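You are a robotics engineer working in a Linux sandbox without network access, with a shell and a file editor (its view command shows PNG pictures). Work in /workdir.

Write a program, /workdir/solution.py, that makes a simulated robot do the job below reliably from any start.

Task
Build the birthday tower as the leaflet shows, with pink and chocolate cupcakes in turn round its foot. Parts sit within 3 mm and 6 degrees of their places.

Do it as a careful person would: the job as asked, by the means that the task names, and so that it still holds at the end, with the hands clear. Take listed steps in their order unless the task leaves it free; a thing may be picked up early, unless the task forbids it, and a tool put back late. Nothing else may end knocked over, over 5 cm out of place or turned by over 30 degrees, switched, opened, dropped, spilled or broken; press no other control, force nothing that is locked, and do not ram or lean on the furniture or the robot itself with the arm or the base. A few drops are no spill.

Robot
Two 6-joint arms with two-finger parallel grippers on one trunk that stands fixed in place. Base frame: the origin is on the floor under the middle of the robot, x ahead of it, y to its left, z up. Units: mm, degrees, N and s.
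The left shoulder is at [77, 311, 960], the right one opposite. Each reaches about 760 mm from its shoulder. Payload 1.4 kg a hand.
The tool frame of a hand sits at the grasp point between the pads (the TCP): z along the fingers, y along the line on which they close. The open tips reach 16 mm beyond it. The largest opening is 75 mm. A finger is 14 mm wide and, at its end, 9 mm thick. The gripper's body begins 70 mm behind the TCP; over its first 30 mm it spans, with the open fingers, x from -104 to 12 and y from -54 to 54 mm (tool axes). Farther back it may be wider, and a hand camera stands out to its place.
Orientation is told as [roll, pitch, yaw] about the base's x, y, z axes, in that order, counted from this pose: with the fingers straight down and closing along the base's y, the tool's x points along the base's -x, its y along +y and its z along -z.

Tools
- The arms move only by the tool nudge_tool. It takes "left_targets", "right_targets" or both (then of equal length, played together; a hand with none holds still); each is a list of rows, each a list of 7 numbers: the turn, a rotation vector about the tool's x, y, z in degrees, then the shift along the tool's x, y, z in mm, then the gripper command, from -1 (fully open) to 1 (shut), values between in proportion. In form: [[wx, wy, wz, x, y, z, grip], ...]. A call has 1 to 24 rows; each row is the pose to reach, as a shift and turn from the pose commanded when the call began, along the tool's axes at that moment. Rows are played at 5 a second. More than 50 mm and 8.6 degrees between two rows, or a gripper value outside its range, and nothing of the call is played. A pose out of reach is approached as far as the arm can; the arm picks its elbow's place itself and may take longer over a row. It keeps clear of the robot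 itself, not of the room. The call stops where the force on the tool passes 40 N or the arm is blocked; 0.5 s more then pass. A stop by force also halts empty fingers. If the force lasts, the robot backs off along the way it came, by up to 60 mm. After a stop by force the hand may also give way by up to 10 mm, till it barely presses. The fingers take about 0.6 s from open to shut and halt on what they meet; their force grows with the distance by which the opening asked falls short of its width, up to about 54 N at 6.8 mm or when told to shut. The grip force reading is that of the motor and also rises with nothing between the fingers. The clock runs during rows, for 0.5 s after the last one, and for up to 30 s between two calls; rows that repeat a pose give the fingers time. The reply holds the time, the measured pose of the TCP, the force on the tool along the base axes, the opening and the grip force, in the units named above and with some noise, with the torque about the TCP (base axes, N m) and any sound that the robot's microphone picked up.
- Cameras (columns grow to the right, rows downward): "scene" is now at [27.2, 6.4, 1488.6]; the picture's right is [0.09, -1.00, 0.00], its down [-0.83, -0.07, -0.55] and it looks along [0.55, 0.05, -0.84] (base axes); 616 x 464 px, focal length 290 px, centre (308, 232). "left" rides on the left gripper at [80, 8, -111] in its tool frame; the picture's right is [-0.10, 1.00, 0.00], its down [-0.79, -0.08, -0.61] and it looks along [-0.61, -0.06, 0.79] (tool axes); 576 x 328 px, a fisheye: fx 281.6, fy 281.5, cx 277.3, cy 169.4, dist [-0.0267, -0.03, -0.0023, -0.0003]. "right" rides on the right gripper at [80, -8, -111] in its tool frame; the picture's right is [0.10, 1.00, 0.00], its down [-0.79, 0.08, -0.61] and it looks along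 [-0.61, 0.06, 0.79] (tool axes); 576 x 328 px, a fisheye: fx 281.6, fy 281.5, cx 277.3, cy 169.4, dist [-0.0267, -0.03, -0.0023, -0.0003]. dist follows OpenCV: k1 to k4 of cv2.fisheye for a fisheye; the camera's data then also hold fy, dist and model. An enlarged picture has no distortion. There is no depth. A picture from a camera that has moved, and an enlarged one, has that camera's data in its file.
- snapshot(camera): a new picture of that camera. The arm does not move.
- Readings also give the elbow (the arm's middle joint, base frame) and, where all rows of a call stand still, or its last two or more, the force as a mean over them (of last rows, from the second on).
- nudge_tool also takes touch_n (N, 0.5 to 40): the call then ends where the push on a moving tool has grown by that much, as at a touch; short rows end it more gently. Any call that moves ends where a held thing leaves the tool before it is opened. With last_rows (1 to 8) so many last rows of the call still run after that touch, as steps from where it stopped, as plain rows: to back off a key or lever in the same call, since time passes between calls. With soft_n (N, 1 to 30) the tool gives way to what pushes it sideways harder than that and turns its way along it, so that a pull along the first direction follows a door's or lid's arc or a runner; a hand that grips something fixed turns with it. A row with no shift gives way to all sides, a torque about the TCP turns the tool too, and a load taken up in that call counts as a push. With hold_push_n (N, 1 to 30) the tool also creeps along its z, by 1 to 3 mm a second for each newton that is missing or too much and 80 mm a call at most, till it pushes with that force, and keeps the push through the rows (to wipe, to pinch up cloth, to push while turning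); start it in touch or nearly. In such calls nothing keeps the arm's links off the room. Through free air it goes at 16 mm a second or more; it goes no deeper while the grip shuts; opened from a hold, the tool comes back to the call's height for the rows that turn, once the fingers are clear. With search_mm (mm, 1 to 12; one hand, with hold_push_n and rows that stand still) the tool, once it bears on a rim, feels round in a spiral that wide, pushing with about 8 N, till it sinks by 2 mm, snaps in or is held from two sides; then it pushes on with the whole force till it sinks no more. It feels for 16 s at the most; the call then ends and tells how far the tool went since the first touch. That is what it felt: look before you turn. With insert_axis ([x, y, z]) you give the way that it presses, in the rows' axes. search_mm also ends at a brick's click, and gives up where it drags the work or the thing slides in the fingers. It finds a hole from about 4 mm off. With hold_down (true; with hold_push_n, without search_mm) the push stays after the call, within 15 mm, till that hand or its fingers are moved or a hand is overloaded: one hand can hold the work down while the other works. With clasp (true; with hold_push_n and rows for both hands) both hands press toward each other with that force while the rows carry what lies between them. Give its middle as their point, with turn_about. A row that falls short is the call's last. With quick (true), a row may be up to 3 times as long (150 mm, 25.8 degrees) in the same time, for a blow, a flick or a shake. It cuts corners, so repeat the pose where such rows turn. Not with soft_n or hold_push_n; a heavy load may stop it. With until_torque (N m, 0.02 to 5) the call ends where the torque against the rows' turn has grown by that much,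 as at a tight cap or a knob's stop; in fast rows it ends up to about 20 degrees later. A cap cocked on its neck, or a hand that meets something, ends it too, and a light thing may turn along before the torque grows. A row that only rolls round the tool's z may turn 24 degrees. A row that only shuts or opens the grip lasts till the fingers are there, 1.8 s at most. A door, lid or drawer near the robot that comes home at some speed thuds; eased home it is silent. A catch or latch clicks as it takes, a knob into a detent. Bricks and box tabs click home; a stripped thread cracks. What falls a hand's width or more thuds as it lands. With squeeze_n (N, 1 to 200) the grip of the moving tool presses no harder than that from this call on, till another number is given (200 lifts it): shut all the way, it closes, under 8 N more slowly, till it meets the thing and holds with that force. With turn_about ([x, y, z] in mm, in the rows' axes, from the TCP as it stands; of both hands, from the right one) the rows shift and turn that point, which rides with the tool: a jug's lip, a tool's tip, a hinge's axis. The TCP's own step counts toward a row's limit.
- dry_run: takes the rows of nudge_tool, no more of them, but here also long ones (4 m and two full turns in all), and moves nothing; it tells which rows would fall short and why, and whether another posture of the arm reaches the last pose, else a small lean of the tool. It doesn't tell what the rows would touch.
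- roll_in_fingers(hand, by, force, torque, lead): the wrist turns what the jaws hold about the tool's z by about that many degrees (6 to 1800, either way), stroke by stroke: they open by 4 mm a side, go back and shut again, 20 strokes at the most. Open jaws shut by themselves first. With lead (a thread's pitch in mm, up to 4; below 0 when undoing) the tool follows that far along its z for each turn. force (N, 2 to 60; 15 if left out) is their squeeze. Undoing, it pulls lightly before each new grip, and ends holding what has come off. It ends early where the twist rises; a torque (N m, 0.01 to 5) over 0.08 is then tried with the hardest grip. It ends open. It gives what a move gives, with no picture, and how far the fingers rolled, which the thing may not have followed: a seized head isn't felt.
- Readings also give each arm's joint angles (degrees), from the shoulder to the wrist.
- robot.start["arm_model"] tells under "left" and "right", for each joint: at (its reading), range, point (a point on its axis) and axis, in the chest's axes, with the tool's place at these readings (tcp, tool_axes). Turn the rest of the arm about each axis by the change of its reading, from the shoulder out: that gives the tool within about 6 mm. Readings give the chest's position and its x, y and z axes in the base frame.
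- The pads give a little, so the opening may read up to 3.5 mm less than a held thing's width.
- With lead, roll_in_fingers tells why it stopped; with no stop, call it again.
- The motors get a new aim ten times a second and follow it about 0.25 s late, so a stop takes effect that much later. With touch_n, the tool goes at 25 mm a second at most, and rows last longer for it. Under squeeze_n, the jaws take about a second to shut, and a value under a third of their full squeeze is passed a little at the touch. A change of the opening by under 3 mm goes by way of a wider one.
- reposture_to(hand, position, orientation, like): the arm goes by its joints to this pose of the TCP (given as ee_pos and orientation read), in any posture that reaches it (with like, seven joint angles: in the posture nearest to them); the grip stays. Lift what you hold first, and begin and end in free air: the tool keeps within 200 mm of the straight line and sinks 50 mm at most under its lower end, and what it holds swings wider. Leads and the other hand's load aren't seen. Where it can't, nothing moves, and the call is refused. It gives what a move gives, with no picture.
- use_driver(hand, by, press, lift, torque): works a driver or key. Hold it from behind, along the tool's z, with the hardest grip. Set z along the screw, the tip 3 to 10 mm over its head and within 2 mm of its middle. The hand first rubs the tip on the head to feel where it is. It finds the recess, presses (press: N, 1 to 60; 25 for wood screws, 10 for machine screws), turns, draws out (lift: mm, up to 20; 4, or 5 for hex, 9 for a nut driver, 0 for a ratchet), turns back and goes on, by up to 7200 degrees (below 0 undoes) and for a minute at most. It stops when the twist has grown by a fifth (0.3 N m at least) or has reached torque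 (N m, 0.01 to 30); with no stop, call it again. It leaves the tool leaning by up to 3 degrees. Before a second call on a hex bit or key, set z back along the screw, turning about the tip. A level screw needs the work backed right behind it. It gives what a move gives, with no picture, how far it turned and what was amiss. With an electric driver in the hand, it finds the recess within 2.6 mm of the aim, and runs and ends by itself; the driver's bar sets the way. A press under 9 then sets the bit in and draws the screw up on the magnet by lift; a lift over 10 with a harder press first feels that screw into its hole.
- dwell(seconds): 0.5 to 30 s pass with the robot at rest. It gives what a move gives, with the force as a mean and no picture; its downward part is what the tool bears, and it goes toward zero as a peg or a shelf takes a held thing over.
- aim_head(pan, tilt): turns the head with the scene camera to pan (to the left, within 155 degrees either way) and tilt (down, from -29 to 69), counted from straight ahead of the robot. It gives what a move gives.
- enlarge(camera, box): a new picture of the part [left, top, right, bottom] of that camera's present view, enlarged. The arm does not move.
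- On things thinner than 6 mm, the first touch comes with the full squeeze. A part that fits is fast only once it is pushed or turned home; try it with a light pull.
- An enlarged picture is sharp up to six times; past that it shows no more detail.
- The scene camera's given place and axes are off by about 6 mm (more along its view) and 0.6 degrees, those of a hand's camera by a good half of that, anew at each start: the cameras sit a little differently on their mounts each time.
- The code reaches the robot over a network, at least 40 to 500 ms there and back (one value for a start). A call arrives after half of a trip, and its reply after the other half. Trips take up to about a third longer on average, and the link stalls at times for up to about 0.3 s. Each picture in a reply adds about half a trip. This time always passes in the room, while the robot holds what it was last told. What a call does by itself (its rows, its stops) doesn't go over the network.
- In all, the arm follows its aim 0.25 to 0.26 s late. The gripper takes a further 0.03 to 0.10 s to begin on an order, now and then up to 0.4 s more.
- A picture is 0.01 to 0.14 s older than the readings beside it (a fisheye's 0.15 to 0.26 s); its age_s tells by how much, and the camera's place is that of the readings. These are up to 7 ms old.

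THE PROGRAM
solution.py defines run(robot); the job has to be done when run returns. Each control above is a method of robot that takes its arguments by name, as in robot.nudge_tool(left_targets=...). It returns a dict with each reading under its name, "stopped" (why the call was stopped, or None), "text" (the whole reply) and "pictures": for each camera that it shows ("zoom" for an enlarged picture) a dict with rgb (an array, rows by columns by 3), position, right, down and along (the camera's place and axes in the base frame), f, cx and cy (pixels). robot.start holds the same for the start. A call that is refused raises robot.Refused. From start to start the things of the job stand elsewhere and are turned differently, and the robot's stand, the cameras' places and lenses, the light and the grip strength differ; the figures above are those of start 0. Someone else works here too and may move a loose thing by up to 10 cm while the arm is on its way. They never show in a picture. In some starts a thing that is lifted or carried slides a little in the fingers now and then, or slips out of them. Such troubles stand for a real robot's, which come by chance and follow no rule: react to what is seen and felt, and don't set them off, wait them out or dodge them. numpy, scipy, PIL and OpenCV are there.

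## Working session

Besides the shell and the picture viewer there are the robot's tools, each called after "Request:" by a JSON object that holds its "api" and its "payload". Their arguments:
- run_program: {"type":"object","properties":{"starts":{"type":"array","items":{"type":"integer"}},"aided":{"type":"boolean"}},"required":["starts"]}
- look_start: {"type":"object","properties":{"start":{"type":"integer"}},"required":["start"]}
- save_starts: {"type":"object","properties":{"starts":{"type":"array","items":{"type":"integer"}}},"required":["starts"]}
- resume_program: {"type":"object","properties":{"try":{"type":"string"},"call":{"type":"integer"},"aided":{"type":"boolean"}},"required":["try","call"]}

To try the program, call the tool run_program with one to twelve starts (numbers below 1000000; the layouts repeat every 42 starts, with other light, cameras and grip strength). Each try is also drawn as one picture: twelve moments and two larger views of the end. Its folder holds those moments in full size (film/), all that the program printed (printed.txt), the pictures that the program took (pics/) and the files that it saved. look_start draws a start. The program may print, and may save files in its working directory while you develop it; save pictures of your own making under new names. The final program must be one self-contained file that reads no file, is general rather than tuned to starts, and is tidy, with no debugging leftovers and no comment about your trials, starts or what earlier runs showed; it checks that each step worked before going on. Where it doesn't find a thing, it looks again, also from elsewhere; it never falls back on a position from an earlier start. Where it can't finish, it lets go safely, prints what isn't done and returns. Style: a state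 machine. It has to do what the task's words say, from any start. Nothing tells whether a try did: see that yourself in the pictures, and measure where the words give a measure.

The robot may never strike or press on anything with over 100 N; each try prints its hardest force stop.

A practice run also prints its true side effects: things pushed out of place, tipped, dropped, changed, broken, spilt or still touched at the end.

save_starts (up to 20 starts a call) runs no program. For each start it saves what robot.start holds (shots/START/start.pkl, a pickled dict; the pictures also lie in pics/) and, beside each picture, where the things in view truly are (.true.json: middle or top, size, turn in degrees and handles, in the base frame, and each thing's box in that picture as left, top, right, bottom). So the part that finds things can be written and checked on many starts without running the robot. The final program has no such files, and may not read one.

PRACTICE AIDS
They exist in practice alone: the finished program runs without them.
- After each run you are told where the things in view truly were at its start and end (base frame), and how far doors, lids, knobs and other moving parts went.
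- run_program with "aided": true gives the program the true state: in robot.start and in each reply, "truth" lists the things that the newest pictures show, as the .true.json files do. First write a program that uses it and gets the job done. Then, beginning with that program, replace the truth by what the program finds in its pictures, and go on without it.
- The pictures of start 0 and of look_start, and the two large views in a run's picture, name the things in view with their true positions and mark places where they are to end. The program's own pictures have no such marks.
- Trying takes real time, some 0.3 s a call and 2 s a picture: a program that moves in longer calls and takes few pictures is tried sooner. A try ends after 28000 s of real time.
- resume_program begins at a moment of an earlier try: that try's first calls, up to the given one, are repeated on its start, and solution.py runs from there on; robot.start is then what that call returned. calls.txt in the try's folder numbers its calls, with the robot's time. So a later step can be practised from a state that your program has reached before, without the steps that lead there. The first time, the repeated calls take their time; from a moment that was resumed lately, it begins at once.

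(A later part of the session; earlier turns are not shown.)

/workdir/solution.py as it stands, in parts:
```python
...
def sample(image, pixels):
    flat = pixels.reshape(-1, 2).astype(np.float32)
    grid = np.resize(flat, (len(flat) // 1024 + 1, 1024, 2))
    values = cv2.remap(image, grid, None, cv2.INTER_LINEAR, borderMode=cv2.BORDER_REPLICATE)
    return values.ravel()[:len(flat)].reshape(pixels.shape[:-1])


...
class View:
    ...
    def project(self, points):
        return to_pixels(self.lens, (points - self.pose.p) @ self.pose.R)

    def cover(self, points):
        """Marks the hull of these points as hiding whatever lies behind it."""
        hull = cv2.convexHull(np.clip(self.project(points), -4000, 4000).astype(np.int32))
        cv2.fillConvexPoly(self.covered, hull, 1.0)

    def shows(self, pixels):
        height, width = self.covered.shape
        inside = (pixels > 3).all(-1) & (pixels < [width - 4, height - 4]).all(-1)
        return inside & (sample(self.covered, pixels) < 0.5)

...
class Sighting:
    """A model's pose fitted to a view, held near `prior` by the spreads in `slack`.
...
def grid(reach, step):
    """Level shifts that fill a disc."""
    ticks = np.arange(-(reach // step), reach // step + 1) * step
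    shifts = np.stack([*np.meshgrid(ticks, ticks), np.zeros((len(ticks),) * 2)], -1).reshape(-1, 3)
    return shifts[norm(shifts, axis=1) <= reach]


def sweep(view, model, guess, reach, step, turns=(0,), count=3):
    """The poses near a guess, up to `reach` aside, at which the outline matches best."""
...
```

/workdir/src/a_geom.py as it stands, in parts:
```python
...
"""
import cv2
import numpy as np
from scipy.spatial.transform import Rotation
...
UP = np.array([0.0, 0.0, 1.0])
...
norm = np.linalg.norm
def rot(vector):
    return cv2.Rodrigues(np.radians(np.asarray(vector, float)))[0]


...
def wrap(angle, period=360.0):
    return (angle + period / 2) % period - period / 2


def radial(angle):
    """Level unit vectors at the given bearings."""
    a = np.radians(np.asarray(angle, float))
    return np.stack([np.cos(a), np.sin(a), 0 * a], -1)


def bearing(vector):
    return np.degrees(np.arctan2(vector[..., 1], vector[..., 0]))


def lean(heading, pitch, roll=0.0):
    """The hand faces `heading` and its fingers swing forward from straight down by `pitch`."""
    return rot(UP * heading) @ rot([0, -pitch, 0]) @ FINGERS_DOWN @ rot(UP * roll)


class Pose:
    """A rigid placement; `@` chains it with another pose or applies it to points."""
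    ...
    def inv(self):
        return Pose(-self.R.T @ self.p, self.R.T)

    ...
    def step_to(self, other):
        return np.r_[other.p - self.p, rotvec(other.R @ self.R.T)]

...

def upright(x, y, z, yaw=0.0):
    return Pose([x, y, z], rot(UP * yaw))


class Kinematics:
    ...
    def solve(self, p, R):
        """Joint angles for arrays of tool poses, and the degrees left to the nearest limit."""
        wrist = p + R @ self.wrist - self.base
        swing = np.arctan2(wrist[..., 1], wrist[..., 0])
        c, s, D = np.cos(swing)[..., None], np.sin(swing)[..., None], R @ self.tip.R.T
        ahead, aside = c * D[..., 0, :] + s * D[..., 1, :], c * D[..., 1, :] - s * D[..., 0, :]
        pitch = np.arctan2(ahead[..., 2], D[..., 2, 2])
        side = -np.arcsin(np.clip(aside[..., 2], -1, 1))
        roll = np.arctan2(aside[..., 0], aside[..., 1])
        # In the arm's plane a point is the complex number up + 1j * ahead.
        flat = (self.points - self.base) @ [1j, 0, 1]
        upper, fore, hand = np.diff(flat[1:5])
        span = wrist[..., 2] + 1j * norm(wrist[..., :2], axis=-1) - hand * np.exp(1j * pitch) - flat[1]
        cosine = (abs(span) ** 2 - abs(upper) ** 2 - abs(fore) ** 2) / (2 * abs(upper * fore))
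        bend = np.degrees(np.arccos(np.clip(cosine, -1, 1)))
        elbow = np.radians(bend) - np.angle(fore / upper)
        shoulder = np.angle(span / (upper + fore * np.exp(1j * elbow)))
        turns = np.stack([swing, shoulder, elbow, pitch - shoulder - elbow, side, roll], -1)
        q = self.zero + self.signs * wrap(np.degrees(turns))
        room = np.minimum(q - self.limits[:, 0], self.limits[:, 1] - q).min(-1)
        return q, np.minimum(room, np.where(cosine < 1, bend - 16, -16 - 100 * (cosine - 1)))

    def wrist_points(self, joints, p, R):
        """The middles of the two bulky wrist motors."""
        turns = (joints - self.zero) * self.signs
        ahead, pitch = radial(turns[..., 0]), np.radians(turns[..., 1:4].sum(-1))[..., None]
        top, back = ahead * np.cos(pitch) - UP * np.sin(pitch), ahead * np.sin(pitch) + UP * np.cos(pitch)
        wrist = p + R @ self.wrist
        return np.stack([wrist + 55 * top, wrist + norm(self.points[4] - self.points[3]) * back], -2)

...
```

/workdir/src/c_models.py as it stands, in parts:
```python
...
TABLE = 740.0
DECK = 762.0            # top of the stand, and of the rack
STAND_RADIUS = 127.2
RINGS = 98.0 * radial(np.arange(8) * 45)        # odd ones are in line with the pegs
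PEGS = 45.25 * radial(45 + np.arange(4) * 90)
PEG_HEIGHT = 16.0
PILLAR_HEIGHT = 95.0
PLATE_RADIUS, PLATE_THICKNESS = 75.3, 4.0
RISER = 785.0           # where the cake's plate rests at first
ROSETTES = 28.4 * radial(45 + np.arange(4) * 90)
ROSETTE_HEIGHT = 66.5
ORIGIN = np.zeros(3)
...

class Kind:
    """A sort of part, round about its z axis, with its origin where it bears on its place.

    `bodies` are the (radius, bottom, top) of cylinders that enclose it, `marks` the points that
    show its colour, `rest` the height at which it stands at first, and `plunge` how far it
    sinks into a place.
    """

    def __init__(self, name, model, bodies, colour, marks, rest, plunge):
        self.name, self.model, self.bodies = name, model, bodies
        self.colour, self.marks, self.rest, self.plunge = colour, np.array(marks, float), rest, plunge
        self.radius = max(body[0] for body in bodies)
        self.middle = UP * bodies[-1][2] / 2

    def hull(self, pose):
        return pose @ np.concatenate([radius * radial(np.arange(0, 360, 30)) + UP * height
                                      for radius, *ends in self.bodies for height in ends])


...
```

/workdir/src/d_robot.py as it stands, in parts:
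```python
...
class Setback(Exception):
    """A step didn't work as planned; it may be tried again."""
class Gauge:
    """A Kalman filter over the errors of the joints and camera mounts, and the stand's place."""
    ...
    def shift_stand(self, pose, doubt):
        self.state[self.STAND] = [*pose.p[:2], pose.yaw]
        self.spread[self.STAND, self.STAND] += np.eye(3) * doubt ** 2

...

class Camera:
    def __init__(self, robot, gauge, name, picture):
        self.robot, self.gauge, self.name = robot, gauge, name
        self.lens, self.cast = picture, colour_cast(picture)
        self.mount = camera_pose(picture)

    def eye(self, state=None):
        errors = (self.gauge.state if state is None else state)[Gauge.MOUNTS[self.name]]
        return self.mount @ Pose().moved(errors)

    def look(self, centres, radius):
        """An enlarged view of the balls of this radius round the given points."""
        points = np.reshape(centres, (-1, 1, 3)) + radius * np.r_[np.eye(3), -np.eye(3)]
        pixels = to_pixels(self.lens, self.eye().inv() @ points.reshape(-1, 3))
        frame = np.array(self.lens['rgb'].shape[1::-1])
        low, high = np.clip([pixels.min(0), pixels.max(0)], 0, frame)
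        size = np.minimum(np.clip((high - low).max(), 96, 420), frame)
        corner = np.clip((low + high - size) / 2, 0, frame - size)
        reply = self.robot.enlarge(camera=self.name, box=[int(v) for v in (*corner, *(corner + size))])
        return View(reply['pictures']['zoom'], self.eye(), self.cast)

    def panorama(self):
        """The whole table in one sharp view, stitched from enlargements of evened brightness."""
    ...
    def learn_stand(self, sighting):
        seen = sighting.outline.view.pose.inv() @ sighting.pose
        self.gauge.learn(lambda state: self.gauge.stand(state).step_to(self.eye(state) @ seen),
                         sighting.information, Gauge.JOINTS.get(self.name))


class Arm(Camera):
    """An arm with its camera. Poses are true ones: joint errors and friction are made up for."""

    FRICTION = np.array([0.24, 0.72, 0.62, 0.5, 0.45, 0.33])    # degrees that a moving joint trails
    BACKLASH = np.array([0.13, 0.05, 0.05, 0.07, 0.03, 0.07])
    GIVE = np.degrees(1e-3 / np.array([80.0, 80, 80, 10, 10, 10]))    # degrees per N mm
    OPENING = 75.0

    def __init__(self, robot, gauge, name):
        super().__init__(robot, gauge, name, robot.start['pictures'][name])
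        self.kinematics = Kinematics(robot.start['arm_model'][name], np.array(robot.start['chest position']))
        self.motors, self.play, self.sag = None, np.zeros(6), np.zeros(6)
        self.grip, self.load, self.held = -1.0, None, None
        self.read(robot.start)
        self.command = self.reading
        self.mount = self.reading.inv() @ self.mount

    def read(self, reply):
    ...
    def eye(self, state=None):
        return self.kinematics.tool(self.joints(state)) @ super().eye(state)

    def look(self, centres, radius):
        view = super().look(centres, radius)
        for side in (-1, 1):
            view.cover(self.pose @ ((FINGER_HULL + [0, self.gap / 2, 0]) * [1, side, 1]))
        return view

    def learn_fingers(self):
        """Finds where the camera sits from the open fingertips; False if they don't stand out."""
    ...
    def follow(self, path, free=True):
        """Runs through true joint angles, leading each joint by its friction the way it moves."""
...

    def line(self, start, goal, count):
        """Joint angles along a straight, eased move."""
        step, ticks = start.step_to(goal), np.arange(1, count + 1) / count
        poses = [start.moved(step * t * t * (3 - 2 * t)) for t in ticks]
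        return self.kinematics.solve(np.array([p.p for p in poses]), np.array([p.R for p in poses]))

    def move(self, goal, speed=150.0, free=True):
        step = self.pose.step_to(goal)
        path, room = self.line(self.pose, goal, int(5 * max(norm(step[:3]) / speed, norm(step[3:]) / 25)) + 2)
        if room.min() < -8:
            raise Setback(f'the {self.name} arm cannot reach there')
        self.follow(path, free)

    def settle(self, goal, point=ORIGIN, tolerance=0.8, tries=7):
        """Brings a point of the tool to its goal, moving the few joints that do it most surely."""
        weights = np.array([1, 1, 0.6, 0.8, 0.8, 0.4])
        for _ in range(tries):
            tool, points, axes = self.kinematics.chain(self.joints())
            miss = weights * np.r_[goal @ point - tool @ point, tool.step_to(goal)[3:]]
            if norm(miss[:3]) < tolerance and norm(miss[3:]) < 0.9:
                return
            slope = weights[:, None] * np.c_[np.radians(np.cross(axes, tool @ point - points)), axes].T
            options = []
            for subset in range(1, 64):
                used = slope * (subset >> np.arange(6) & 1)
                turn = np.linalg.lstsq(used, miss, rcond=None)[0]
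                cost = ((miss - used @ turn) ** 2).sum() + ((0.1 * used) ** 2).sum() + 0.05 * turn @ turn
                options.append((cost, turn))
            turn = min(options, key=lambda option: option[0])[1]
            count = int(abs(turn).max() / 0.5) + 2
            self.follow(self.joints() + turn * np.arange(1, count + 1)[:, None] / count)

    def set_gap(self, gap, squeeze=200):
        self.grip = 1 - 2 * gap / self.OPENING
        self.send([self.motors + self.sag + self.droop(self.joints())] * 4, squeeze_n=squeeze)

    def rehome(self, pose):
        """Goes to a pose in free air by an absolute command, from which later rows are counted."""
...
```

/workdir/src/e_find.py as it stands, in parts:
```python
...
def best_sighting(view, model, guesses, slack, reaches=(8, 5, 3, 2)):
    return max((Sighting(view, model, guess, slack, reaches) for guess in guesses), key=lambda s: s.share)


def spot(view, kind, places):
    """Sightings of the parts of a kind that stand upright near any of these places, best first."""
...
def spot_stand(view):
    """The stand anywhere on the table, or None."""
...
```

```bash
cd /workdir && export OMP_NUM_THREADS=1 && python - <<'E'
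s=open('src/c_models.py').read()
a=s.index("class Kind:")
s=s[:a]+'''@dataclass(eq=False)
class Kind:
    """A sort of part, round about its z axis, with its origin where it bears on its seat."""
    name: str
    hand: str
    model: object
    bodies: list            # (radius, bottom, top) of the cylinders that enclose it
    colour: str
    marks: np.ndarray       # points that show its colour
    rest: float             # the height at which it stands at first
    seats: np.ndarray       # its places on the stand, or on the cake
    plunge: float           # how far it sinks into a seat
    waist: float            # the height at which it is gripped
    width: float
    squeeze: float
    pitch: float = 0.0      # the lean of the hand that suits it best

    @property
    def radius(self):
        return max(body[0] for body in self.bodies)

    @property
    def middle(self):
        return UP * self.bodies[-1][2] / 2

    def hull(self, pose):
        return pose @ np.concatenate([radius * radial(np.arange(0, 360, 30)) + UP * height
                                      for radius, *ends in self.bodies for height in ends])


ICING = np.r_[9 * radial(np.arange(0, 360, 60)) + UP * 39, [UP * 45]]
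PILLAR = Kind('pillar', 'right', pillar_model, [(10.5, 0, PILLAR_HEIGHT)], 'gold', np.outer(np.arange(6, 70, 9), UP),
              rest=DECK, seats=PEGS, plunge=PEG_HEIGHT, waist=66, width=18, squeeze=30, pitch=30)
PINK = Kind('pink cupcake', 'left', pink_model, [(19, 0, 9), (23, 9, 31), (18, 31, 43), (11, 43, 51)], 'pink', ICING,
            rest=TABLE + 4, seats=RINGS[::2], plunge=5.2, waist=22, width=45, squeeze=12, pitch=25)
CHOCOLATE = replace(PINK, name='chocolate cupcake', model=chocolate_model, colour='brown',
                    marks=np.r_[ICING, ICING - UP * 15], seats=RINGS[1::2])
CAKE = Kind('cake', 'right', cake_model, [(50, -11, 0), (PLATE_RADIUS, 0, 4), (57, 4, 11), (53, 11, 62), (39, 62, 67)],
            'brown', 45 * radial(np.arange(0, 360, 30)) + UP * 60,
            rest=RISER, seats=UP[None] * PILLAR_HEIGHT, plunge=11, waist=2, width=PLATE_THICKNESS, squeeze=200)
CANDLE = Kind('candle', 'right', candle_model, [(2, -17, 0), (7, 0, 9), (4, 9, 66)], 'blue', np.outer(np.arange(6, 56, 3.6), UP),
              rest=DECK, seats=ROSETTES + UP * ROSETTE_HEIGHT, plunge=17, waist=40, width=8, squeeze=20, pitch=32)
STEPS = [PILLAR, PINK, CHOCOLATE, CAKE, CANDLE]


'''
open('src/c_models.py','w').write(s)
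s=open('src/a_geom.py').read()
s=s.replace("import cv2\n","from dataclasses import dataclass, replace\nfrom itertools import product\n\nimport cv2\n")
s=s.replace('''def upright(''','''def swing(axis):
    """The least rotation that brings this unit vector upright."""
    across = np.cross(axis, UP)
    return rot(across / (norm(across) + 1e-9) * np.degrees(np.arctan2(norm(across), axis[2])))


def upright(''')
s=s.replace("swing = np.arctan2(wrist[..., 1], wrist[..., 0])","turn = np.arctan2(wrist[..., 1], wrist[..., 0])").replace("np.cos(swing)[..., None], np.sin(swing)[..., None]","np.cos(turn)[..., None], np.sin(turn)[..., None]").replace("np.stack([swing, shoulder","np.stack([turn, shoulder")
open('src/a_geom.py','w').write(s)
E
cat > src/f_space.py <<'E'
# ---------------------------------------------------------------- room to move

# The hand as balls (x, y, z, radius) in the tool's frame; a finger's y is counted from its pad.
FINGER_BALLS = np.array([[x, r, z, r] for x, z, r in [
    (4.5, 13.5, 3), (-1, 13.5, 3), (4, 6, 3.7), (-6, 6, 3.5), (3, -2, 4.3), (-6, -2, 4.3), (-16, -2, 3.5),
    (1, -12, 6), (-12, -12, 6), (-25, -14, 5), (-1, -24, 8.5), (-18, -26, 8.5), (-36, -28, 7), (-5, -40, 12.5),
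    (-30, -42, 12.5), (-55, -48, 12.5), (-5, -56, 12.5), (-30, -56, 12.5), (-82, -56, 12.5)]])
BODY_BALLS = np.array([[x, y, -74, 12] for x in (-92, -69, -46, -23, 0) for y in (-28, 0, 28)] + [
    [-44, 0, -104, 29], [-44, 0, -132, 29], [-44, 0, -166, 33], [-88, 0, -98, 18],
    [88, 0, -122, 23], [58, 0, -120, 12], [30, 0, -120, 12]], float)


def hand_balls(gap):
    finger = FINGER_BALLS + [0, gap / 2, 0, 0]
    return np.r_[finger, finger * [1, -1, 1, 1], BODY_BALLS]


def block(centre, radius, bottom, top, half=(0, 0), yaw=0.0):
    """An upright obstacle: a rectangle of the given half sides, widened all round by `radius`."""
    return [*centre[:2], *radial(yaw)[:2], *half, radius, bottom, top]


def clearance(balls, blocks):
    """The least distance from each set of balls to any block."""
    least = np.full(balls.shape[:-2], 999.0)
    for x, y, c, s, length, width, radius, bottom, top in blocks:
        dx, dy = balls[..., 0] - x, balls[..., 1] - y
        aside = np.hypot(np.maximum(abs(c * dx + s * dy) - length, 0),
                         np.maximum(abs(c * dy - s * dx) - width, 0)) - radius
        above = np.maximum(balls[..., 2] - top, bottom - balls[..., 2])
        apart = np.hypot(np.maximum(aside, 0), np.maximum(above, 0)) + np.minimum(np.maximum(aside, above), 0)
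        least = np.minimum(least, (apart - balls[..., 3]).min(-1))
    return least


def assess(kinematics, p, R, balls, blocks):
    """For arrays of tool poses: the millimetres to the nearest obstacle and the degrees to a limit."""
    joints, room = kinematics.solve(p, R)
    centres = np.concatenate([p[..., None, :] + balls[:, :3] @ R.swapaxes(-1, -2),
                              kinematics.wrist_points(joints, p, R)], -2)
    radii = np.broadcast_to(np.r_[balls[:, 3], 38, 40][:, None], (*centres.shape[:-1], 1))
    return clearance(np.concatenate([centres, radii], -1), blocks), room


def merit(arm, stations, gap, blocks):
    """How comfortable the worst pose in each row of stations is; below zero it won't do."""
    p, R = np.array([[s.p for s in row] for row in stations]), np.array([[s.R for s in row] for row in stations])
    worth = arm.kinematics.solve(p, R)[1].min(1) - 3
    reached = worth > 0
    clear = assess(arm.kinematics, p[reached], R[reached], hand_balls(gap), blocks)[0].min(1)
    worth[reached] = np.minimum(worth[reached], clear - 2)
    return np.minimum(worth, 8)


def route(arm, goal, balls, blocks):
    """The shortest clear way to a pose, by way of up to two raised or drawn-in poses."""
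    start, kinematics = arm.pose, arm.kinematics
    ends = np.array([start.p, goal.p])
    slack = assess(kinematics, ends, np.array([start.R, goal.R]), balls, blocks)[0] - 1.5
    least_room = min(3, kinematics.solve(start.p, start.R)[1] - 1)
    known = {}

    def is_clear(first, second):
        if (first, second) not in known:
            p, R = between(first, second, np.linspace(0, 1, int(norm(second.p - first.p) / 12) + 6))
            needed = np.minimum((slack + 0.25 * norm(p[:, None] - ends, axis=2)).min(1), 20)
            joints, room = kinematics.solve(p, R)
            known[first, second] = (room.min() > least_room and abs(np.diff(joints, axis=0)).max() < 45
                                    and (assess(kinematics, p, R, balls, blocks)[0] > needed).all())
        return known[first, second]

    def vias(pose):
        inward = radial(bearing(kinematics.base - pose.p))
        return [pose + (UP * rise + inward * pull) for rise in (0, 30, 60, 100, 150, 200) for pull in (0, 50, 110)]

    def length(way):
        return sum(norm(b.p - a.p) for a, b in zip(way, way[1:]))

    for way in sorted(([start, a, b, goal] for a, b in product(vias(start), vias(goal))), key=length):
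        if is_clear(*way[:2]) and is_clear(*way[2:]) and is_clear(*way[1:3]):
            return way[1:]
    raise Setback(f'the {arm.name} arm finds no clear way')


# ---------------------------------------------------------------- what stands on the table

@dataclass(eq=False)
class Part:
    kind: Kind
    pose: Pose              # in the base frame while it is loose, in the stand's once it is seated
    seat: int = None

    def balls(self, held):
        """Balls that fill it, in the frame of the tool that holds it."""
        balls = []
        for radius, bottom, top in self.kind.bodies:
            size = min(radius, max((top - bottom) / 2, 4))
            ring = (radius - size) * radial(np.arange(0, 360, 360 if radius == size else 20))
            for height in np.linspace(bottom + size, top - size, int((top - bottom) / size / 2) + 1):
                balls += [[*point, size] for point in held @ (ring + UP * height)]
        return np.array(balls)


class Layout:
    """The parts, the stand and the things round them, as last seen."""

    def __init__(self, gauge):
        self.gauge, self.parts = gauge, []
        self.fixtures, self.front, self.back = {}, None, None

    def loose(self, kind):
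        return [part for part in self.parts if part.kind is kind and part.seat is None]

    def seated(self, *kinds):
        return [part for part in self.parts if part.kind in kinds and part.seat is not None]

    def vacant(self, kind):
        return sorted(set(range(len(kind.seats))) - {part.seat for part in self.seated(kind)})

    def pose(self, part):
        return part.pose if part.seat is None else self.gauge.stand() @ part.pose

    def support(self, kind):
        return self.pose(self.seated(CAKE)[0]) if kind is CANDLE else self.gauge.stand()

    def blocks(self, *without):
        stand = self.gauge.stand()
        blocks = [block(ORIGIN, 2000, 0, TABLE), block(stand.p, STAND_RADIUS, TABLE, DECK)]
        blocks += [block(peg, 4.3, DECK, DECK + PEG_HEIGHT) for peg in stand @ PEGS[self.vacant(PILLAR)]]
        blocks += [entry for entries in self.fixtures.values() for entry in entries]
        for part in self.parts:
            pose = self.pose(part)
            if part not in without:
                blocks += [block(pose.p, radius, pose.p[2] + low, pose.p[2] + high) for radius, low, high in part.kind.bodies]
        return blocks

    def hide(self, view, *without):
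        for part in self.parts:
            if part not in without:
                view.cover(part.kind.hull(self.pose(part)))
        return view

    def note_fixtures(self, view):
        """Places the rack, the tray and the riser under their parts, and marks what else is near."""
        pillars, candles, cakes, cupcakes = (np.array([part.pose.p for kind in kinds for part in self.loose(kind)])
                                             for kinds in ([PILLAR], [CANDLE], [CAKE], [PINK, CHOCOLATE]))
        rack = upright(*(pillars.mean(0) + candles.mean(0)) / 2, bearing(pillars.mean(0) - candles.mean(0)))
        tray = upright(*cupcakes.mean(0), bearing(np.linalg.svd(cupcakes - cupcakes.mean(0))[2][0]))
        self.front = min(candles[:, 0].min(), cupcakes[:, 0].min()) - 25
        cells = grid(360, 14) + [*cakes[0, :2], TABLE + 5]
        cells = cells[(cells[:, 1] < cakes[0, 1] - 90) & (cells[:, 0] > self.front + 25)]
        view.cover(rack @ np.array(list(product((-55, 55), (-110, 110), (-22, 0)))))
        pixels = self.hide(view).project(cells)
        light, tint = (sample(cv2.blur(image, (5, 5)), pixels) for image in (
            view.tints['light'], np.hypot(view.tints['blue'], 1.5 * view.tints['rosy'])))
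        cluttered = view.shows(pixels) & ((tint > 0.11) | (light < np.median(light) - 0.8))
        self.fixtures = {
            'rack': [block(rack.p, 0, TABLE, DECK, (45, 100), rack.yaw)]
                    + [block(peg, 4.5, DECK, DECK + PEG_HEIGHT) for peg in pillars],
            'tray': [block(tray.p, 0, TABLE, TABLE + 5, (162, 90), tray.yaw)],
            'riser': [block(cakes[0], 36, TABLE, RISER), block(cakes[0], 50, TABLE, TABLE + 4)],
            'leaflet': [block([max(self.gauge.stand().p[0], cakes[0, 0] - 70) + 220, 0], 0, TABLE, 1000, (50, 150))],
            'clutter': [block(cell, 10, TABLE, TABLE + 160) for cell in cells[cluttered]]}

    def berth(self):
        """Where the stand is best within reach of both arms, on the table and clear of the rest."""
        here = self.gauge.stand().p * [1, 1, 0]
        places = here + grid(160, 10)
        places = places[places[:, 0] >= min(self.front + 110, here[0])]
        others = self.fixtures['rack'] + self.fixtures['tray'] + self.fixtures['riser'] + [
            block(part.pose.p, part.kind.radius, 0, 0) for part in self.parts if part.seat is None]
        way = here + (places - here)[:, None] * np.linspace(0, 1, 6)[:, None]
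        balls = np.concatenate([way, np.full((*way.shape[:2], 1), STAND_RADIUS)], -1)
        clear = clearance(balls[:, :, None], [[*entry[:7], -1, 1] for entry in others])
        cost = norm(places - [440, 0, 0], axis=1) + 4 * np.maximum(28 - clear[:, -1], 0)
        cost += 1000 * (clear.min(1) < min(clear[0, 0] - 2, 15))
        return places[cost.argmin()] + UP * DECK


E
python - <<'E'
s=open('/workdir/src/a_geom.py').read()
s=s.replace('''def swing(axis)''','''def between(start, goal, shares):
    """Positions and orientations along the straight way from one pose to another."""
    steps = np.outer(shares, start.step_to(goal))
    return start.p + steps[:, :3], Rotation.from_rotvec(steps[:, 3:], degrees=True).as_matrix() @ start.R


def swing(axis)''')
open('/workdir/src/a_geom.py','w').write(s)
s=open('/workdir/src/d_robot.py').read()
a=s.index("    def line(self");b=s.index("    def settle")
s=s[:a]+'''    def move(self, *goals, speed=180.0, free=True):
        """Goes through these poses in straight, eased moves."""
        path, start = [], self.pose
        for goal in goals:
            step = start.step_to(goal)
            seconds = max(norm(step[:3]) / speed, norm(step[3:]) / 28)
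            if seconds > 0.004 or goal is goals[-1]:
                ticks = np.linspace(0, 1, int(5 * seconds) + 3)[1:]
                joints, room = self.kinematics.solve(*between(start, goal, ticks ** 2 * (3 - 2 * ticks)))
                if room.min() < -8:
                    raise Setback(f'the {self.name} arm cannot reach there')
                path, start = path + list(joints), goal
        self.follow(path, free)

'''+s[b:]
s=s.replace('''        self.grip, self.load, self.held = -1.0, None, None''','''        self.grip, self.load, self.calibrated = -1.0, None, False''')
s=s.replace("np.clip((high - low).max(), 96, 420)","np.clip((high - low).max(), self.NARROWEST, 420)").replace("class Camera:\n","class Camera:\n    NARROWEST = 110     # pixels that an enlarged picture spans at the least\n\n").replace("    OPENING = 75.0\n","    OPENING = 75.0\n    NARROWEST = 300\n")
open('/workdir/src/d_robot.py','w').write(s)
E
cat > src/g_job.py <<'E'
# ---------------------------------------------------------------- the job

STANDOFF = 50.0         # an empty hand pauses this far back along its fingers
HOVER = 12.0            # a carried part pauses this far over the mouth of its seat
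SECTOR = 62.0           # rings this far round from the arm's side of the stand are in easy reach
PLAY = 13.0             # the open fingers are this much wider than the part


def backed(pose, distance=STANDOFF):
    return pose + -distance * pose.R[:, 2]


def holds(kind):
    """The ways to grip a part, as lists of tool poses in its frame that differ only in heading."""
    if kind is CAKE:
        return [[Pose(UP * kind.waist, lean(heading, 90, roll)) @ Pose(-np.array(centre)) for heading in range(0, 360, 5)]
                for roll in (90, -90) for centre in ((67.5, 0, 0), (64, 0, 37))]
    depth = 5 if kind.width > 30 else 2
    return [[Pose(UP * kind.waist, lean(heading, pitch)) @ Pose(-depth * UP) for heading in range(0, 360, 10)]
            for pitch in range(20, 51, 5)]


def awkwardness(arm, tool, kind):
    """A small cost for twisting the hand out of the arm's plane or off the part's best lean."""
    heading = bearing(np.cross(tool.R[:, 1], UP))
    pitch = np.degrees(np.arccos(-tool.R[2, 2]))
    return 0.02 * abs(wrap(heading - bearing(tool.p - arm.kinematics.base))) + 0.1 * abs(pitch - kind.pitch)


class Job:
    """The state machine: each state is a method that returns the next one."""

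    def __init__(self, robot):
        self.robot, self.gauge = robot, Gauge()
        self.arms = {name: Arm(robot, self.gauge, name) for name in ('left', 'right')}
        self.layout, self.scene = Layout(self.gauge), None
        self.arm = self.part = self.seat = self.held = self.hold = self.turning = None
        self.berth, self.parked = None, set()

    def run(self):
        state, setbacks = self.survey, 0
        while state:
            try:
                note('STATE', state.__name__)
                state = state()
            except Setback as setback:
                print(f'Setback: {setback}.')
                note('SETBACK', setback)
                setbacks += 1
                state = self.recover if setbacks < MAX_SETBACKS else None

    # ---- moves

    def travel(self, arm, goal):
        balls = hand_balls(arm.gap)
        if self.held:
            balls = np.r_[balls, self.part.balls(self.held)]
        self.parked.discard(arm)
        arm.move(*route(arm, goal, balls, self.layout.blocks(self.held and self.part)), speed=130 if self.held else 200)

    def park(self, *arms):
        for arm in set(arms) - self.parked:
            side = np.sign(arm.kinematics.base[1])
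            pose = Pose([190, 540 * side, 1020], lean(35 * side, 0))
            if self.layout.parts:
                self.travel(arm, pose)
            arm.rehome(pose)
            self.parked.add(arm)

    def use(self, name):
        self.arm = self.arms[name]
        self.park(*(arm for arm in self.arms.values() if arm is not self.arm))
        return self.arm

    def sight_stand(self, camera, view, reach=0, turns=(0,)):
        """Fits the stand near where it is believed to be, and learns from the fit."""
        guess, slack = self.gauge.stand(), [30, 30, 30, 6, 6, 10]
        guesses = sweep(view, stand_model, guess, reach, 4, turns, 4) if reach else [guess]
        sighting = best_sighting(view, stand_model, guesses, slack, (20, 14, 10, 8, 6, 4, 3) if reach else (10, 7, 5))
        sighting = Sighting(view, stand_model, sighting.pose, slack, (8, 5, 3, 2))
        note('stand', camera.name, sighting.share, guess.step_to(sighting.pose))
        if sighting.share < 0.45:
            raise Setback('the stand is not where it was')
        camera.learn_stand(sighting)
        return sighting.pose

    # ---- states

    def survey(self):
        """Finds the stand and every loose part with the head's camera."""
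        self.park(*self.arms.values())
        if not self.scene:
            self.robot.aim_head(pan=0, tilt=55)
            self.scene = Camera(self.robot, self.gauge, 'scene', self.robot.snapshot(camera='scene')['pictures']['scene'])
        view, layout = self.scene.panorama(), self.layout
        stand = spot_stand(view)
        if not stand:
            raise Setback('the stand is not to be seen')
        known = self.gauge.stand()
        pose = upright(*stand.pose.p, known.yaw + wrap(stand.pose.yaw - known.yaw, 90))
        if norm((pose.p - known.p)[:2]) > 12 or abs(wrap(pose.yaw - known.yaw)) > 3:
            self.gauge.shift_stand(pose, 50)
        self.scene.learn_stand(Sighting(view, stand_model, Pose(stand.pose.p, stand.pose.R @ rot(UP * (pose.yaw - stand.pose.yaw))),
                                        [20, 20, 10, 0.7, 0.7, 10], (3, 2)))
        view.pose = self.scene.eye()
        layout.parts = layout.seated(*STEPS)
        for kind in STEPS:
            found = [s for s in spot(view, kind, WORKSPACE + UP * kind.rest)
                     if norm((s.pose.p - pose.p)[:2]) > STAND_RADIUS][:len(layout.vacant(kind))]
            layout.parts += [Part(kind, upright(*s.pose.p[:2], kind.rest, s.pose.yaw)) for s in found]
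            note('survey', kind.name, *[(round(s.share, 2), s.pose.p.round()) for s in found])
            if len(found) < len(layout.vacant(kind)):
                raise Setback(f'a {kind.name} is not to be seen')
        if not layout.seated(*STEPS):
            layout.note_fixtures(view)
            self.berth = layout.berth()
        return self.choose

    def calibrate(self):
        """Shows the stand to a hand's camera from several sides."""
        arm, side = self.arm, np.sign(self.arm.kinematics.base[1])
        for index, (turn, pitch, height) in enumerate([(0, 20, 910), (-45, 35, 880), (40, 30, 890), (0, 5, 870)]):
            centre = self.gauge.stand().p
            heading = bearing(centre - arm.kinematics.base) + turn * side
            poses = [Pose(centre * [1, 1, 0] + UP * (height + rise) - back * radial(heading), lean(heading, pitch))
                     for back in range(60, 240, 20) for rise in (0, 30, 60)]
            clear, room = assess(arm.kinematics, np.array([p.p for p in poses]), np.array([p.R for p in poses]),
                                 hand_balls(arm.gap), self.layout.blocks())
            fit = np.flatnonzero((clear > 40) & (room > 8))
            if len(fit):
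                self.travel(arm, poses[fit[0]])
                view = self.layout.hide(arm.look(centre, 125))
                self.sight_stand(arm, view, 16 if index else 48, (0,) if index else range(-6, 7, 3))
            if not index and not arm.learn_fingers():
                raise Setback(f'the {arm.name} fingertips do not stand out')
        arm.calibrated = True
        note(self.gauge.state)
        return self.choose if self.arms['right'].calibrated else self.survey

    def choose(self):
        """Decides on the next move of the leaflet's steps."""
        layout = self.layout
        kind = next((kind for kind in STEPS if layout.vacant(kind)), None)
        if kind is None:
            return self.finish
        self.turning = self.plan_turn(kind)
        if not self.use('left' if self.turning else kind.hand).calibrated:
            return self.calibrate
        if self.turning:
            return self.turn
        self.plan_transfer(kind)
        return self.fetch

    def ring_angles(self, rings):
        """How far round these rings lie from the side of the stand that faces the left arm."""
        stand = self.gauge.stand()
        return wrap(stand.yaw + bearing(rings) - bearing(self.arms['left'].kinematics.base - stand.p))

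    def plan_turn(self, kind):
        """The empty ring by which to move the stand and the angle to turn it by, if that is called for."""
        layout = self.layout
        rings = np.concatenate([flavour.seats[layout.vacant(flavour)] for flavour in (PINK, CHOCOLATE)])
        angles = self.ring_angles(rings)
        handles = np.flatnonzero(abs(angles) <= SECTOR + 8)
        if not len(handles):
            return None
        if kind is PILLAR:
            if layout.seated(PILLAR) or norm(self.berth - self.gauge.stand().p) < 35:
                return None
            return rings[abs(angles).argmin()], 0.0
        wanted = self.ring_angles(kind.seats[layout.vacant(kind)])
        if len(rings) == 1:
            turn = wrap(self.plan_cake()[1] - self.gauge.stand().yaw + angles[0], 90) - angles[0]
            return (rings[0], turn) if abs(wrap(turn, 90)) > 8 or abs(angles[0]) > SECTOR else None
        if (abs(wanted) <= SECTOR).any() and len(handles) > 1:
            return None

        def worth(option):
            beyond = np.sort(np.maximum(abs(wrap(wanted + option[1])) - 47, 0))[:2]
            return -beyond.sum() - 0.5 * beyond[0] - 0.05 * abs(option[1])

        return max(((rings[handle], goal - angles[handle]) for handle in handles for goal in range(-60, 61, 5)), key=worth)

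    def turn(self):
        """Grips an empty ring and slides or turns the stand by it."""
        arm, (ring, angle), stand = self.arm, self.turning, self.gauge.stand()
        goal = upright(*self.berth, stand.yaw + angle)
        stages = [Pose(*stage) for stage in zip(*between(stand, goal, np.linspace(0, 1, int(abs(angle) / 12) + 2)))]
        options = [(twist, pitch) for twist in range(-40, 41, 10) for pitch in range(10, 41, 10)]
        grips = [Pose(ring + UP * 1.5, lean(bearing(-ring) + twist, pitch)) @ Pose([-3, 0, -16]) for twist, pitch in options]
        fixed = self.layout.blocks(*self.layout.seated(*STEPS))[2 + len(self.layout.vacant(PILLAR)):]
        worth = np.minimum(
            merit(arm, [[stand @ grip + UP * 8, backed(stand @ grip)] for grip in grips], 62, self.layout.blocks()),
            merit(arm, [[stage @ grip for stage in stages] + [backed(goal @ grip)] for grip in grips], 62, fixed))
        best = (worth - np.abs(options) @ [0.02, 0.03]).argmax()
        note('turn', ring, angle, goal.p, options[best], worth[best])
        if worth[best] < 0:
            raise Setback('the stand cannot be turned from here')
        grip = grips[best]
        arm.set_gap(62)
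        self.travel(arm, backed(stand @ grip))
        stand = self.sight_stand(arm, self.layout.hide(arm.look(stand.p, 125)), 8)
        arm.move(stand @ grip + UP * 7, speed=70)
        arm.settle(stand @ grip, tolerance=1.5)
        arm.set_gap(0, 30)
        note('ring gap', arm.gap)
        if abs(arm.gap - 48) > 4:
            raise Setback('the fingers missed the ring')
        grip = stand.inv() @ arm.pose
        try:
            ticks = np.linspace(0, 1, int(max(abs(angle) / 4, norm(goal.p - stand.p) / 8)) + 4)[1:]
            path = [Pose(*stage) @ grip for stage in zip(*between(stand, goal, ticks ** 2 * (3 - 2 * ticks)))]
            arm.follow([arm.kinematics.joints(pose) for pose in path], free=False)
        finally:
            arm.set_gap(62)
            self.gauge.shift_stand(arm.pose @ grip.inv(), 10)
        note('lag', goal.step_to(self.gauge.stand()))
        arm.move(backed(arm.pose + UP * 10), speed=70)
        self.sight_stand(arm, self.layout.hide(arm.look(self.gauge.stand().p, 125)), 16, range(-12, 13, 4))
        return self.choose

    def plan_cake(self):
        """The best grip on the cake as the stand is turned now, and the turn of the stand that would suit best."""
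        arm, layout, stand = self.arms['right'], self.layout, self.gauge.stand()
        part = layout.loose(CAKE)[0]
        blocks, best_now, best_ever = layout.blocks(part), (-np.inf, None), (-np.inf, 0)
        for family in holds(CAKE):
            picks = [part.pose @ hold for hold in family]
            places = [upright(*stand.p) @ Pose(CAKE.seats[0]) @ hold for hold in family]
            pick = merit(arm, [[tool, backed(tool, 30), tool + UP * 60] for tool in picks], 18, blocks)
            place = merit(arm, [[tool, backed(tool, 40), tool + UP * 30] for tool in places], 14, blocks)
            for shift in range(len(family)):
                both = np.minimum(pick, np.roll(place, -shift))
                eased = sum(np.minimum(pick, np.roll(place, -shift - k)).max() for k in (-2, -1, 0, 1, 2))
                best_ever = max(best_ever, (eased, 5 * shift))
            for quarter in range(4):
                both = np.minimum(pick, np.roll(place, -round(stand.yaw / 5) - 18 * quarter))
                if both.max() > best_now[0]:
                    best_now = both.max(), family[both.argmax()]
            note('cake', pick.max(), place.max(), best_ever, best_now[0])
        return best_now, best_ever[1]

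    def plan_transfer(self, kind):
        """Chooses a part, a seat and a grip that suits both."""
        arm, layout = self.arm, self.layout
        support, seats = layout.support(kind), layout.vacant(kind)
        if kind is CAKE:
            self.part, self.seat, (worth, self.hold) = layout.loose(kind)[0], 0, self.plan_cake()[0]
            if worth < 0:
                raise Setback('no grip on the cake has room')
            return
        if kind.hand == 'left':
            angles = dict(zip(seats, self.ring_angles(kind.seats[seats])))
            near = [seat for seat in seats if abs(angles[seat]) <= SECTOR] or seats
            self.seat = min(near, key=lambda seat: (((seat + 1) % 4 in seats) + ((seat - 1) % 4 in seats), abs(angles[seat])))
        else:
            self.seat = max(seats, key=lambda seat: norm(support @ kind.seats[seat] - arm.kinematics.base))
        target, families, gap = support @ Pose(kind.seats[self.seat]), holds(kind), kind.width + PLAY
        lift = UP * (kind.plunge + HOVER)

        def ratings(pose, blocks):
            for family in families:
                tools = [pose @ hold for hold in family]
                worth = merit(arm, [[tool, backed(tool), tool + lift] for tool in tools], gap, blocks)
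                yield worth, np.array([awkwardness(arm, tool, kind) for tool in tools])

        places, options = list(ratings(target, layout.blocks())), []
        for part in layout.loose(kind):
            for family, (pick, cost), (place, extra) in zip(families, ratings(part.pose, layout.blocks(part)), places):
                first, second = (pick - cost).argmax(), (place - extra).argmax()
                worth = min(pick[first], place[second])
                options.append((worth - cost[first] - extra[second] - 0.01 * part.pose.p[0], worth, part, family[first]))
        _, worth, self.part, self.hold = max(options, key=lambda option: option[0])
        note('plan', kind.name, self.part.pose.p, self.seat, worth, np.degrees(np.arccos(-self.hold.R[2, 2])))
        if worth < 0:
            raise Setback(f'no grip on a {kind.name} has room')

    def fetch(self):
        """Looks at the part from close by, grips it and lifts it out."""
        arm, part, kind = self.arm, self.part, self.part.kind
        arm.set_gap(kind.width + PLAY)
        self.travel(arm, backed(part.pose @ self.hold))
        view = arm.look(part.pose @ kind.middle, 70)
        guesses = sweep(view, kind.model, part.pose, 14, 2)
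        sighting = best_sighting(view, kind.model, guesses, STANDING)
        note('part', sighting.share, part.pose.step_to(sighting.pose))
        if sighting.share < 0.45:
            raise Setback(f'the {kind.name} is not where it was')
        part.pose = Pose(sighting.pose.p, part.pose.R)
        tool = part.pose @ self.hold
        arm.move(backed(tool, 12), tool, speed=70)
        arm.settle(tool, tolerance=1.2)
        arm.set_gap(0, kind.squeeze)
        note('gap', arm.gap, arm.pose.step_to(tool))
        if abs(arm.gap - kind.width) > 4:
            raise Setback(f'the fingers missed the {kind.name}')
        self.held = arm.pose.inv() @ part.pose
        self.held.p[1] -= (self.held @ (UP * kind.waist))[1]
        arm.move(arm.pose + UP * (kind.plunge + HOVER), speed=50)
        return self.carry

    def sight_held(self, view):
        """Finds how the part sits in the fingers now."""
        arm, kind = self.arm, self.part.kind
        waist = Pose(UP * kind.waist)
        expected = arm.pose @ self.held @ waist
        across = arm.pose.R[:, 1]
        axes = np.kron(np.eye(2), np.array([np.cross(across, expected.R[:, 2]), across, expected.R[:, 2]]))
        slack = axes.T @ np.diag(np.square([1.0, 0.6, 2.5, 0.8, 3, 5])) @ axes

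        def model(eye):
            return [(style, points - waist.p, *rest) for style, points, *rest in kind.model(eye + waist.p)]

        sighting = Sighting(view, model, expected, slack, (12, 8, 5, 3, 2))
        note('held', sighting.share, axes @ expected.step_to(sighting.pose), arm.gap)
        if sighting.share < 0.4 or arm.gap < kind.width - 4:
            raise Setback(f'the {kind.name} slipped')
        self.held = arm.pose.inv() @ sighting.pose @ waist.inv()

    def carry(self):
        """Brings the part over its seat, with the hand on the side that has most room."""
        arm, kind, layout = self.arm, self.part.kind, self.layout
        target = layout.support(kind) @ Pose(kind.seats[self.seat])
        tools = [target @ upright(0, 0, 0, yaw) @ self.held.inv() for yaw in range(0, 360, 90 if kind is CAKE else 10)]
        lift = UP * (kind.plunge + HOVER)
        worth = merit(arm, [[tool, backed(tool), tool + lift] for tool in tools], kind.width + PLAY, layout.blocks(self.part))
        best = (worth - [awkwardness(arm, tool, kind) for tool in tools]).argmax()
        self.travel(arm, tools[best] + lift)
        return self.insert

    def insert(self):
        """Lines the part up with its seat as the hand's camera shows both, and sets it down."""
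        arm, part, kind, layout = self.arm, self.part, self.part.kind, self.layout
        view = arm.look(arm.pose @ self.held.p, 70)
        self.sight_held(view)
        pose = arm.pose @ self.held
        view.cover(kind.hull(pose))
        seen_from = arm.eye()
        if kind is CANDLE:
            cake = layout.seated(CAKE)[0]
            layout.hide(view, part, *layout.seated(PILLAR, PINK, CHOCOLATE, CAKE))
            sighting = Sighting(view, cake_model, layout.pose(cake), [3, 3, 2, 0.4, 0.4, 3], (12, 8, 5, 3, 2))
            note('cake', sighting.share, layout.pose(cake).step_to(sighting.pose))
            support = sighting.pose
        else:
            support = self.sight_stand(arm, layout.hide(view, part))
        support = arm.eye() @ seen_from.inv() @ support
        pose = arm.pose @ self.held
        target = Pose(support @ kind.seats[self.seat], swing(pose.R[:, 2]) @ pose.R) @ self.held.inv()
        tip = self.held @ (UP * kind.bodies[0][1])
        for attempt in range(5):
            shift = radial(bearing(target.R[:, 2]) + [0, 0, 180, 90, 270][attempt]) * 2.2 * (attempt > 0)
            arm.move(target + (shift + UP * (kind.plunge + 3)), speed=50, free=not attempt)
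            arm.settle(target + (shift + UP * (kind.plunge + 2.5)), tip, 0.7)
            miss = arm.pose @ tip - target @ tip
            arm.move(target + (shift - UP * 3), speed=22, free=False)
            left = arm.pose @ tip - target @ tip
            note('insert', miss, left, arm.pose.step_to(target)[3:])
            if left[2] < min(3.5, 0.5 * kind.plunge):
                return self.release
        raise Setback(f'the {kind.name} does not go into its seat')

    def release(self):
        """Lets go, draws back and checks how the part stands."""
        arm, part, kind, layout = self.arm, self.part, self.part.kind, self.layout
        arm.set_gap(kind.width + PLAY)
        part.seat, self.held = self.seat, None
        part.pose = self.gauge.stand().inv() @ layout.support(kind) @ Pose(kind.seats[self.seat])
        arm.move(backed(arm.pose), speed=70)
        pose = layout.pose(part)
        sighting = Sighting(arm.look(pose @ kind.middle, 70), kind.model, pose, [3, 3, 1.5, 2, 2, 5])
        note('placed', sighting.share, pose.step_to(sighting.pose))
        return self.choose

    def recover(self):
        return None

    def finish(self):
        self.park(*self.arms.values())


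MAX_SETBACKS = 1


def run(robot):
    Job(robot).run()
E
cat > src/x_dev.py <<'E'


# ---- development hooks
import pickle,time,traceback
NOTES=open('notes.txt','w');CALLS=[0,0.];T0=time.time()
def note(*a): print(CALLS[0],'%.0f'%CALLS[1],*[np.round(x,2) if isinstance(x,(np.ndarray,float)) else x for x in a],file=NOTES,flush=True)
np.set_printoptions(precision=2,suppress=True,linewidth=220,legacy='1.25')
VIEWS=[];JOB=[None]
_look=Camera.look
def _look2(self,c,r):
    v=_look(self,c,r);j=JOB[0]
    VIEWS.append(dict(cam=self.name,call=CALLS[0],pose=(v.pose.p,v.pose.R),cast=self.cast,tag='',tool=(self.pose.p,self.pose.R) if self.name!='scene' else None,gap=getattr(self,'gap',0),held=j.held and (j.held.p,j.held.R),stand=j.gauge.state[30:].copy(),
      parts=[(p.kind.name,j.layout.pose(p).p,j.layout.pose(p).R,p is j.part) for p in j.layout.parts]))
    pickle.dump(VIEWS,open('views.pkl','wb'))
    return v
Camera.look=_look2
class _Spy:
    def __init__(s,r):s.r=r;s.start=r.start;s.Refused=r.Refused
    def __getattr__(s,n):
        f=getattr(s.r,n)
        def g(**k):
            r=f(**k);CALLS[0]+=1;CALLS[1]=r.get('time',CALLS[1]);s.last=r
            for line in r.get('text','').split('\n'):
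                if 'thud' in line or 'click' in line or 'sound' in line or 'heard' in line:note('SOUND',line[:200])
            if r.get('stopped'):note('STOPPED',r['stopped'])
            return r
        return g
_settle=Arm.settle
def _settle2(self,goal,point=ORIGIN,*a,**k):
    n=CALLS[0];e=goal@point-self.pose@point;_settle(self,goal,point,*a,**k);note('  settle',CALLS[0]-n,e,goal@point-self.pose@point,self.pose.step_to(goal)[3:])
Arm.settle=_settle2
def run(robot):
    JOB[0]=Job(_Spy(robot))
    try:
        if 'experiment' in globals():experiment(JOB[0])
        else:JOB[0].run()
    except Exception:note(traceback.format_exc());raise
    note('real',time.time()-T0)
E
cat > mk.sh <<'E'
cd /workdir && cat src/[a-k]_*.py src/x_dev.py $1 > solution.py && python -m py_compile solution.py && python -m pyflakes solution.py 2>/dev/null | grep -v -e redefinition -e experiment
E
cat > src/x_skip.py <<'E'
STEPS[:]=[PILLAR,PINK,CHOCOLATE,CAKE,CANDLE]
_choose=Job.choose
def choose(self):
    if not self.layout.vacant(CHOCOLATE):return self.finish
    return _choose(self)
Job.choose=choose
E
sh mk.sh src/x_skip.py; python -c "import numpy;print(numpy.__version__)"
```

```text
2.3.5
```

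Request:
{"api": "run_program", "payload": {"starts": [2]}}

```text
start 2: the program ran to its end; ended at 41 s after 19 calls; force stops 0; side effects: none; picture: runs/012_start2/film.png
truly, at the start (base frame, mm): blue tower stand middle [477.0, 53.0, 759.0], turned -81.0 degrees; pink cupcake middle [386.0, 426.0, 769.0], turned -89.0 degrees; chocolate cupcake middle [359.0, 305.0, 769.0], turned -14.0 degrees; pink cupcake middle [453.0, 322.0, 769.0], turned 91.0 degrees; chocolate cupcake middle [457.0, 400.0, 769.0], turned 138.0 degrees; pink cupcake middle [532.0, 397.0, 769.0], turned -175.0 degrees; chocolate cupcake middle [526.0, 294.0, 769.0], turned -136.0 degrees; pink cupcake middle [608.0, 393.0, 769.0], turned -81.0 degrees; chocolate cupcake middle [605.0, 315.0, 769.0], turned -34.0 degrees; gold pillar middle [404.0, -154.0, 809.0], turned -85.0 degrees; striped candle middle [354.0, -158.0, 786.0], turned -85.0 degrees; gold pillar middle [408.0, -202.0, 809.0], turned -85.0 degrees; striped candle middle [358.0, -206.0, 786.0], turned -85.0 degrees; gold pillar middle [412.0, -250.0, 809.0], turned -85.0 degrees; striped candle middle [362.0, -254.0, 786.0], turned -85.0 degrees; gold pillar middle [416.0, -298.0, 809.0], turned -85.0 degrees
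truly, at the end (base frame, mm): blue tower stand middle [477.0, 53.0, 759.0], turned -81.0 degrees; pink cupcake middle [386.0, 426.0, 769.0], turned -89.0 degrees; chocolate cupcake middle [359.0, 305.0, 769.0], turned -14.0 degrees; pink cupcake middle [453.0, 322.0, 769.0], turned 91.0 degrees; chocolate cupcake middle [457.0, 400.0, 769.0], turned 138.0 degrees; pink cupcake middle [532.0, 397.0, 769.0], turned -175.0 degrees; chocolate cupcake middle [526.0, 294.0, 769.0], turned -136.0 degrees; pink cupcake middle [608.0, 393.0, 769.0], turned -81.0 degrees; gold pillar middle [404.0, -154.0, 809.0], turned -85.0 degrees; striped candle middle [354.0, -158.0, 786.0], turned -85.0 degrees; gold pillar middle [408.0, -202.0, 809.0], turned -85.0 degrees; striped candle middle [358.0, -206.0, 786.0], turned -85.0 degrees; gold pillar middle [412.0, -250.0, 809.0], turned -85.0 degrees; striped candle middle [362.0, -254.0, 786.0], turned -85.0 degrees; gold pillar middle [416.0, -298.0, 809.0], turned -85.0 degrees; striped candle middle [366.0, -302.0, 786.0], turned -85.0 degrees
Setback: the left arm finds no clear way.
```

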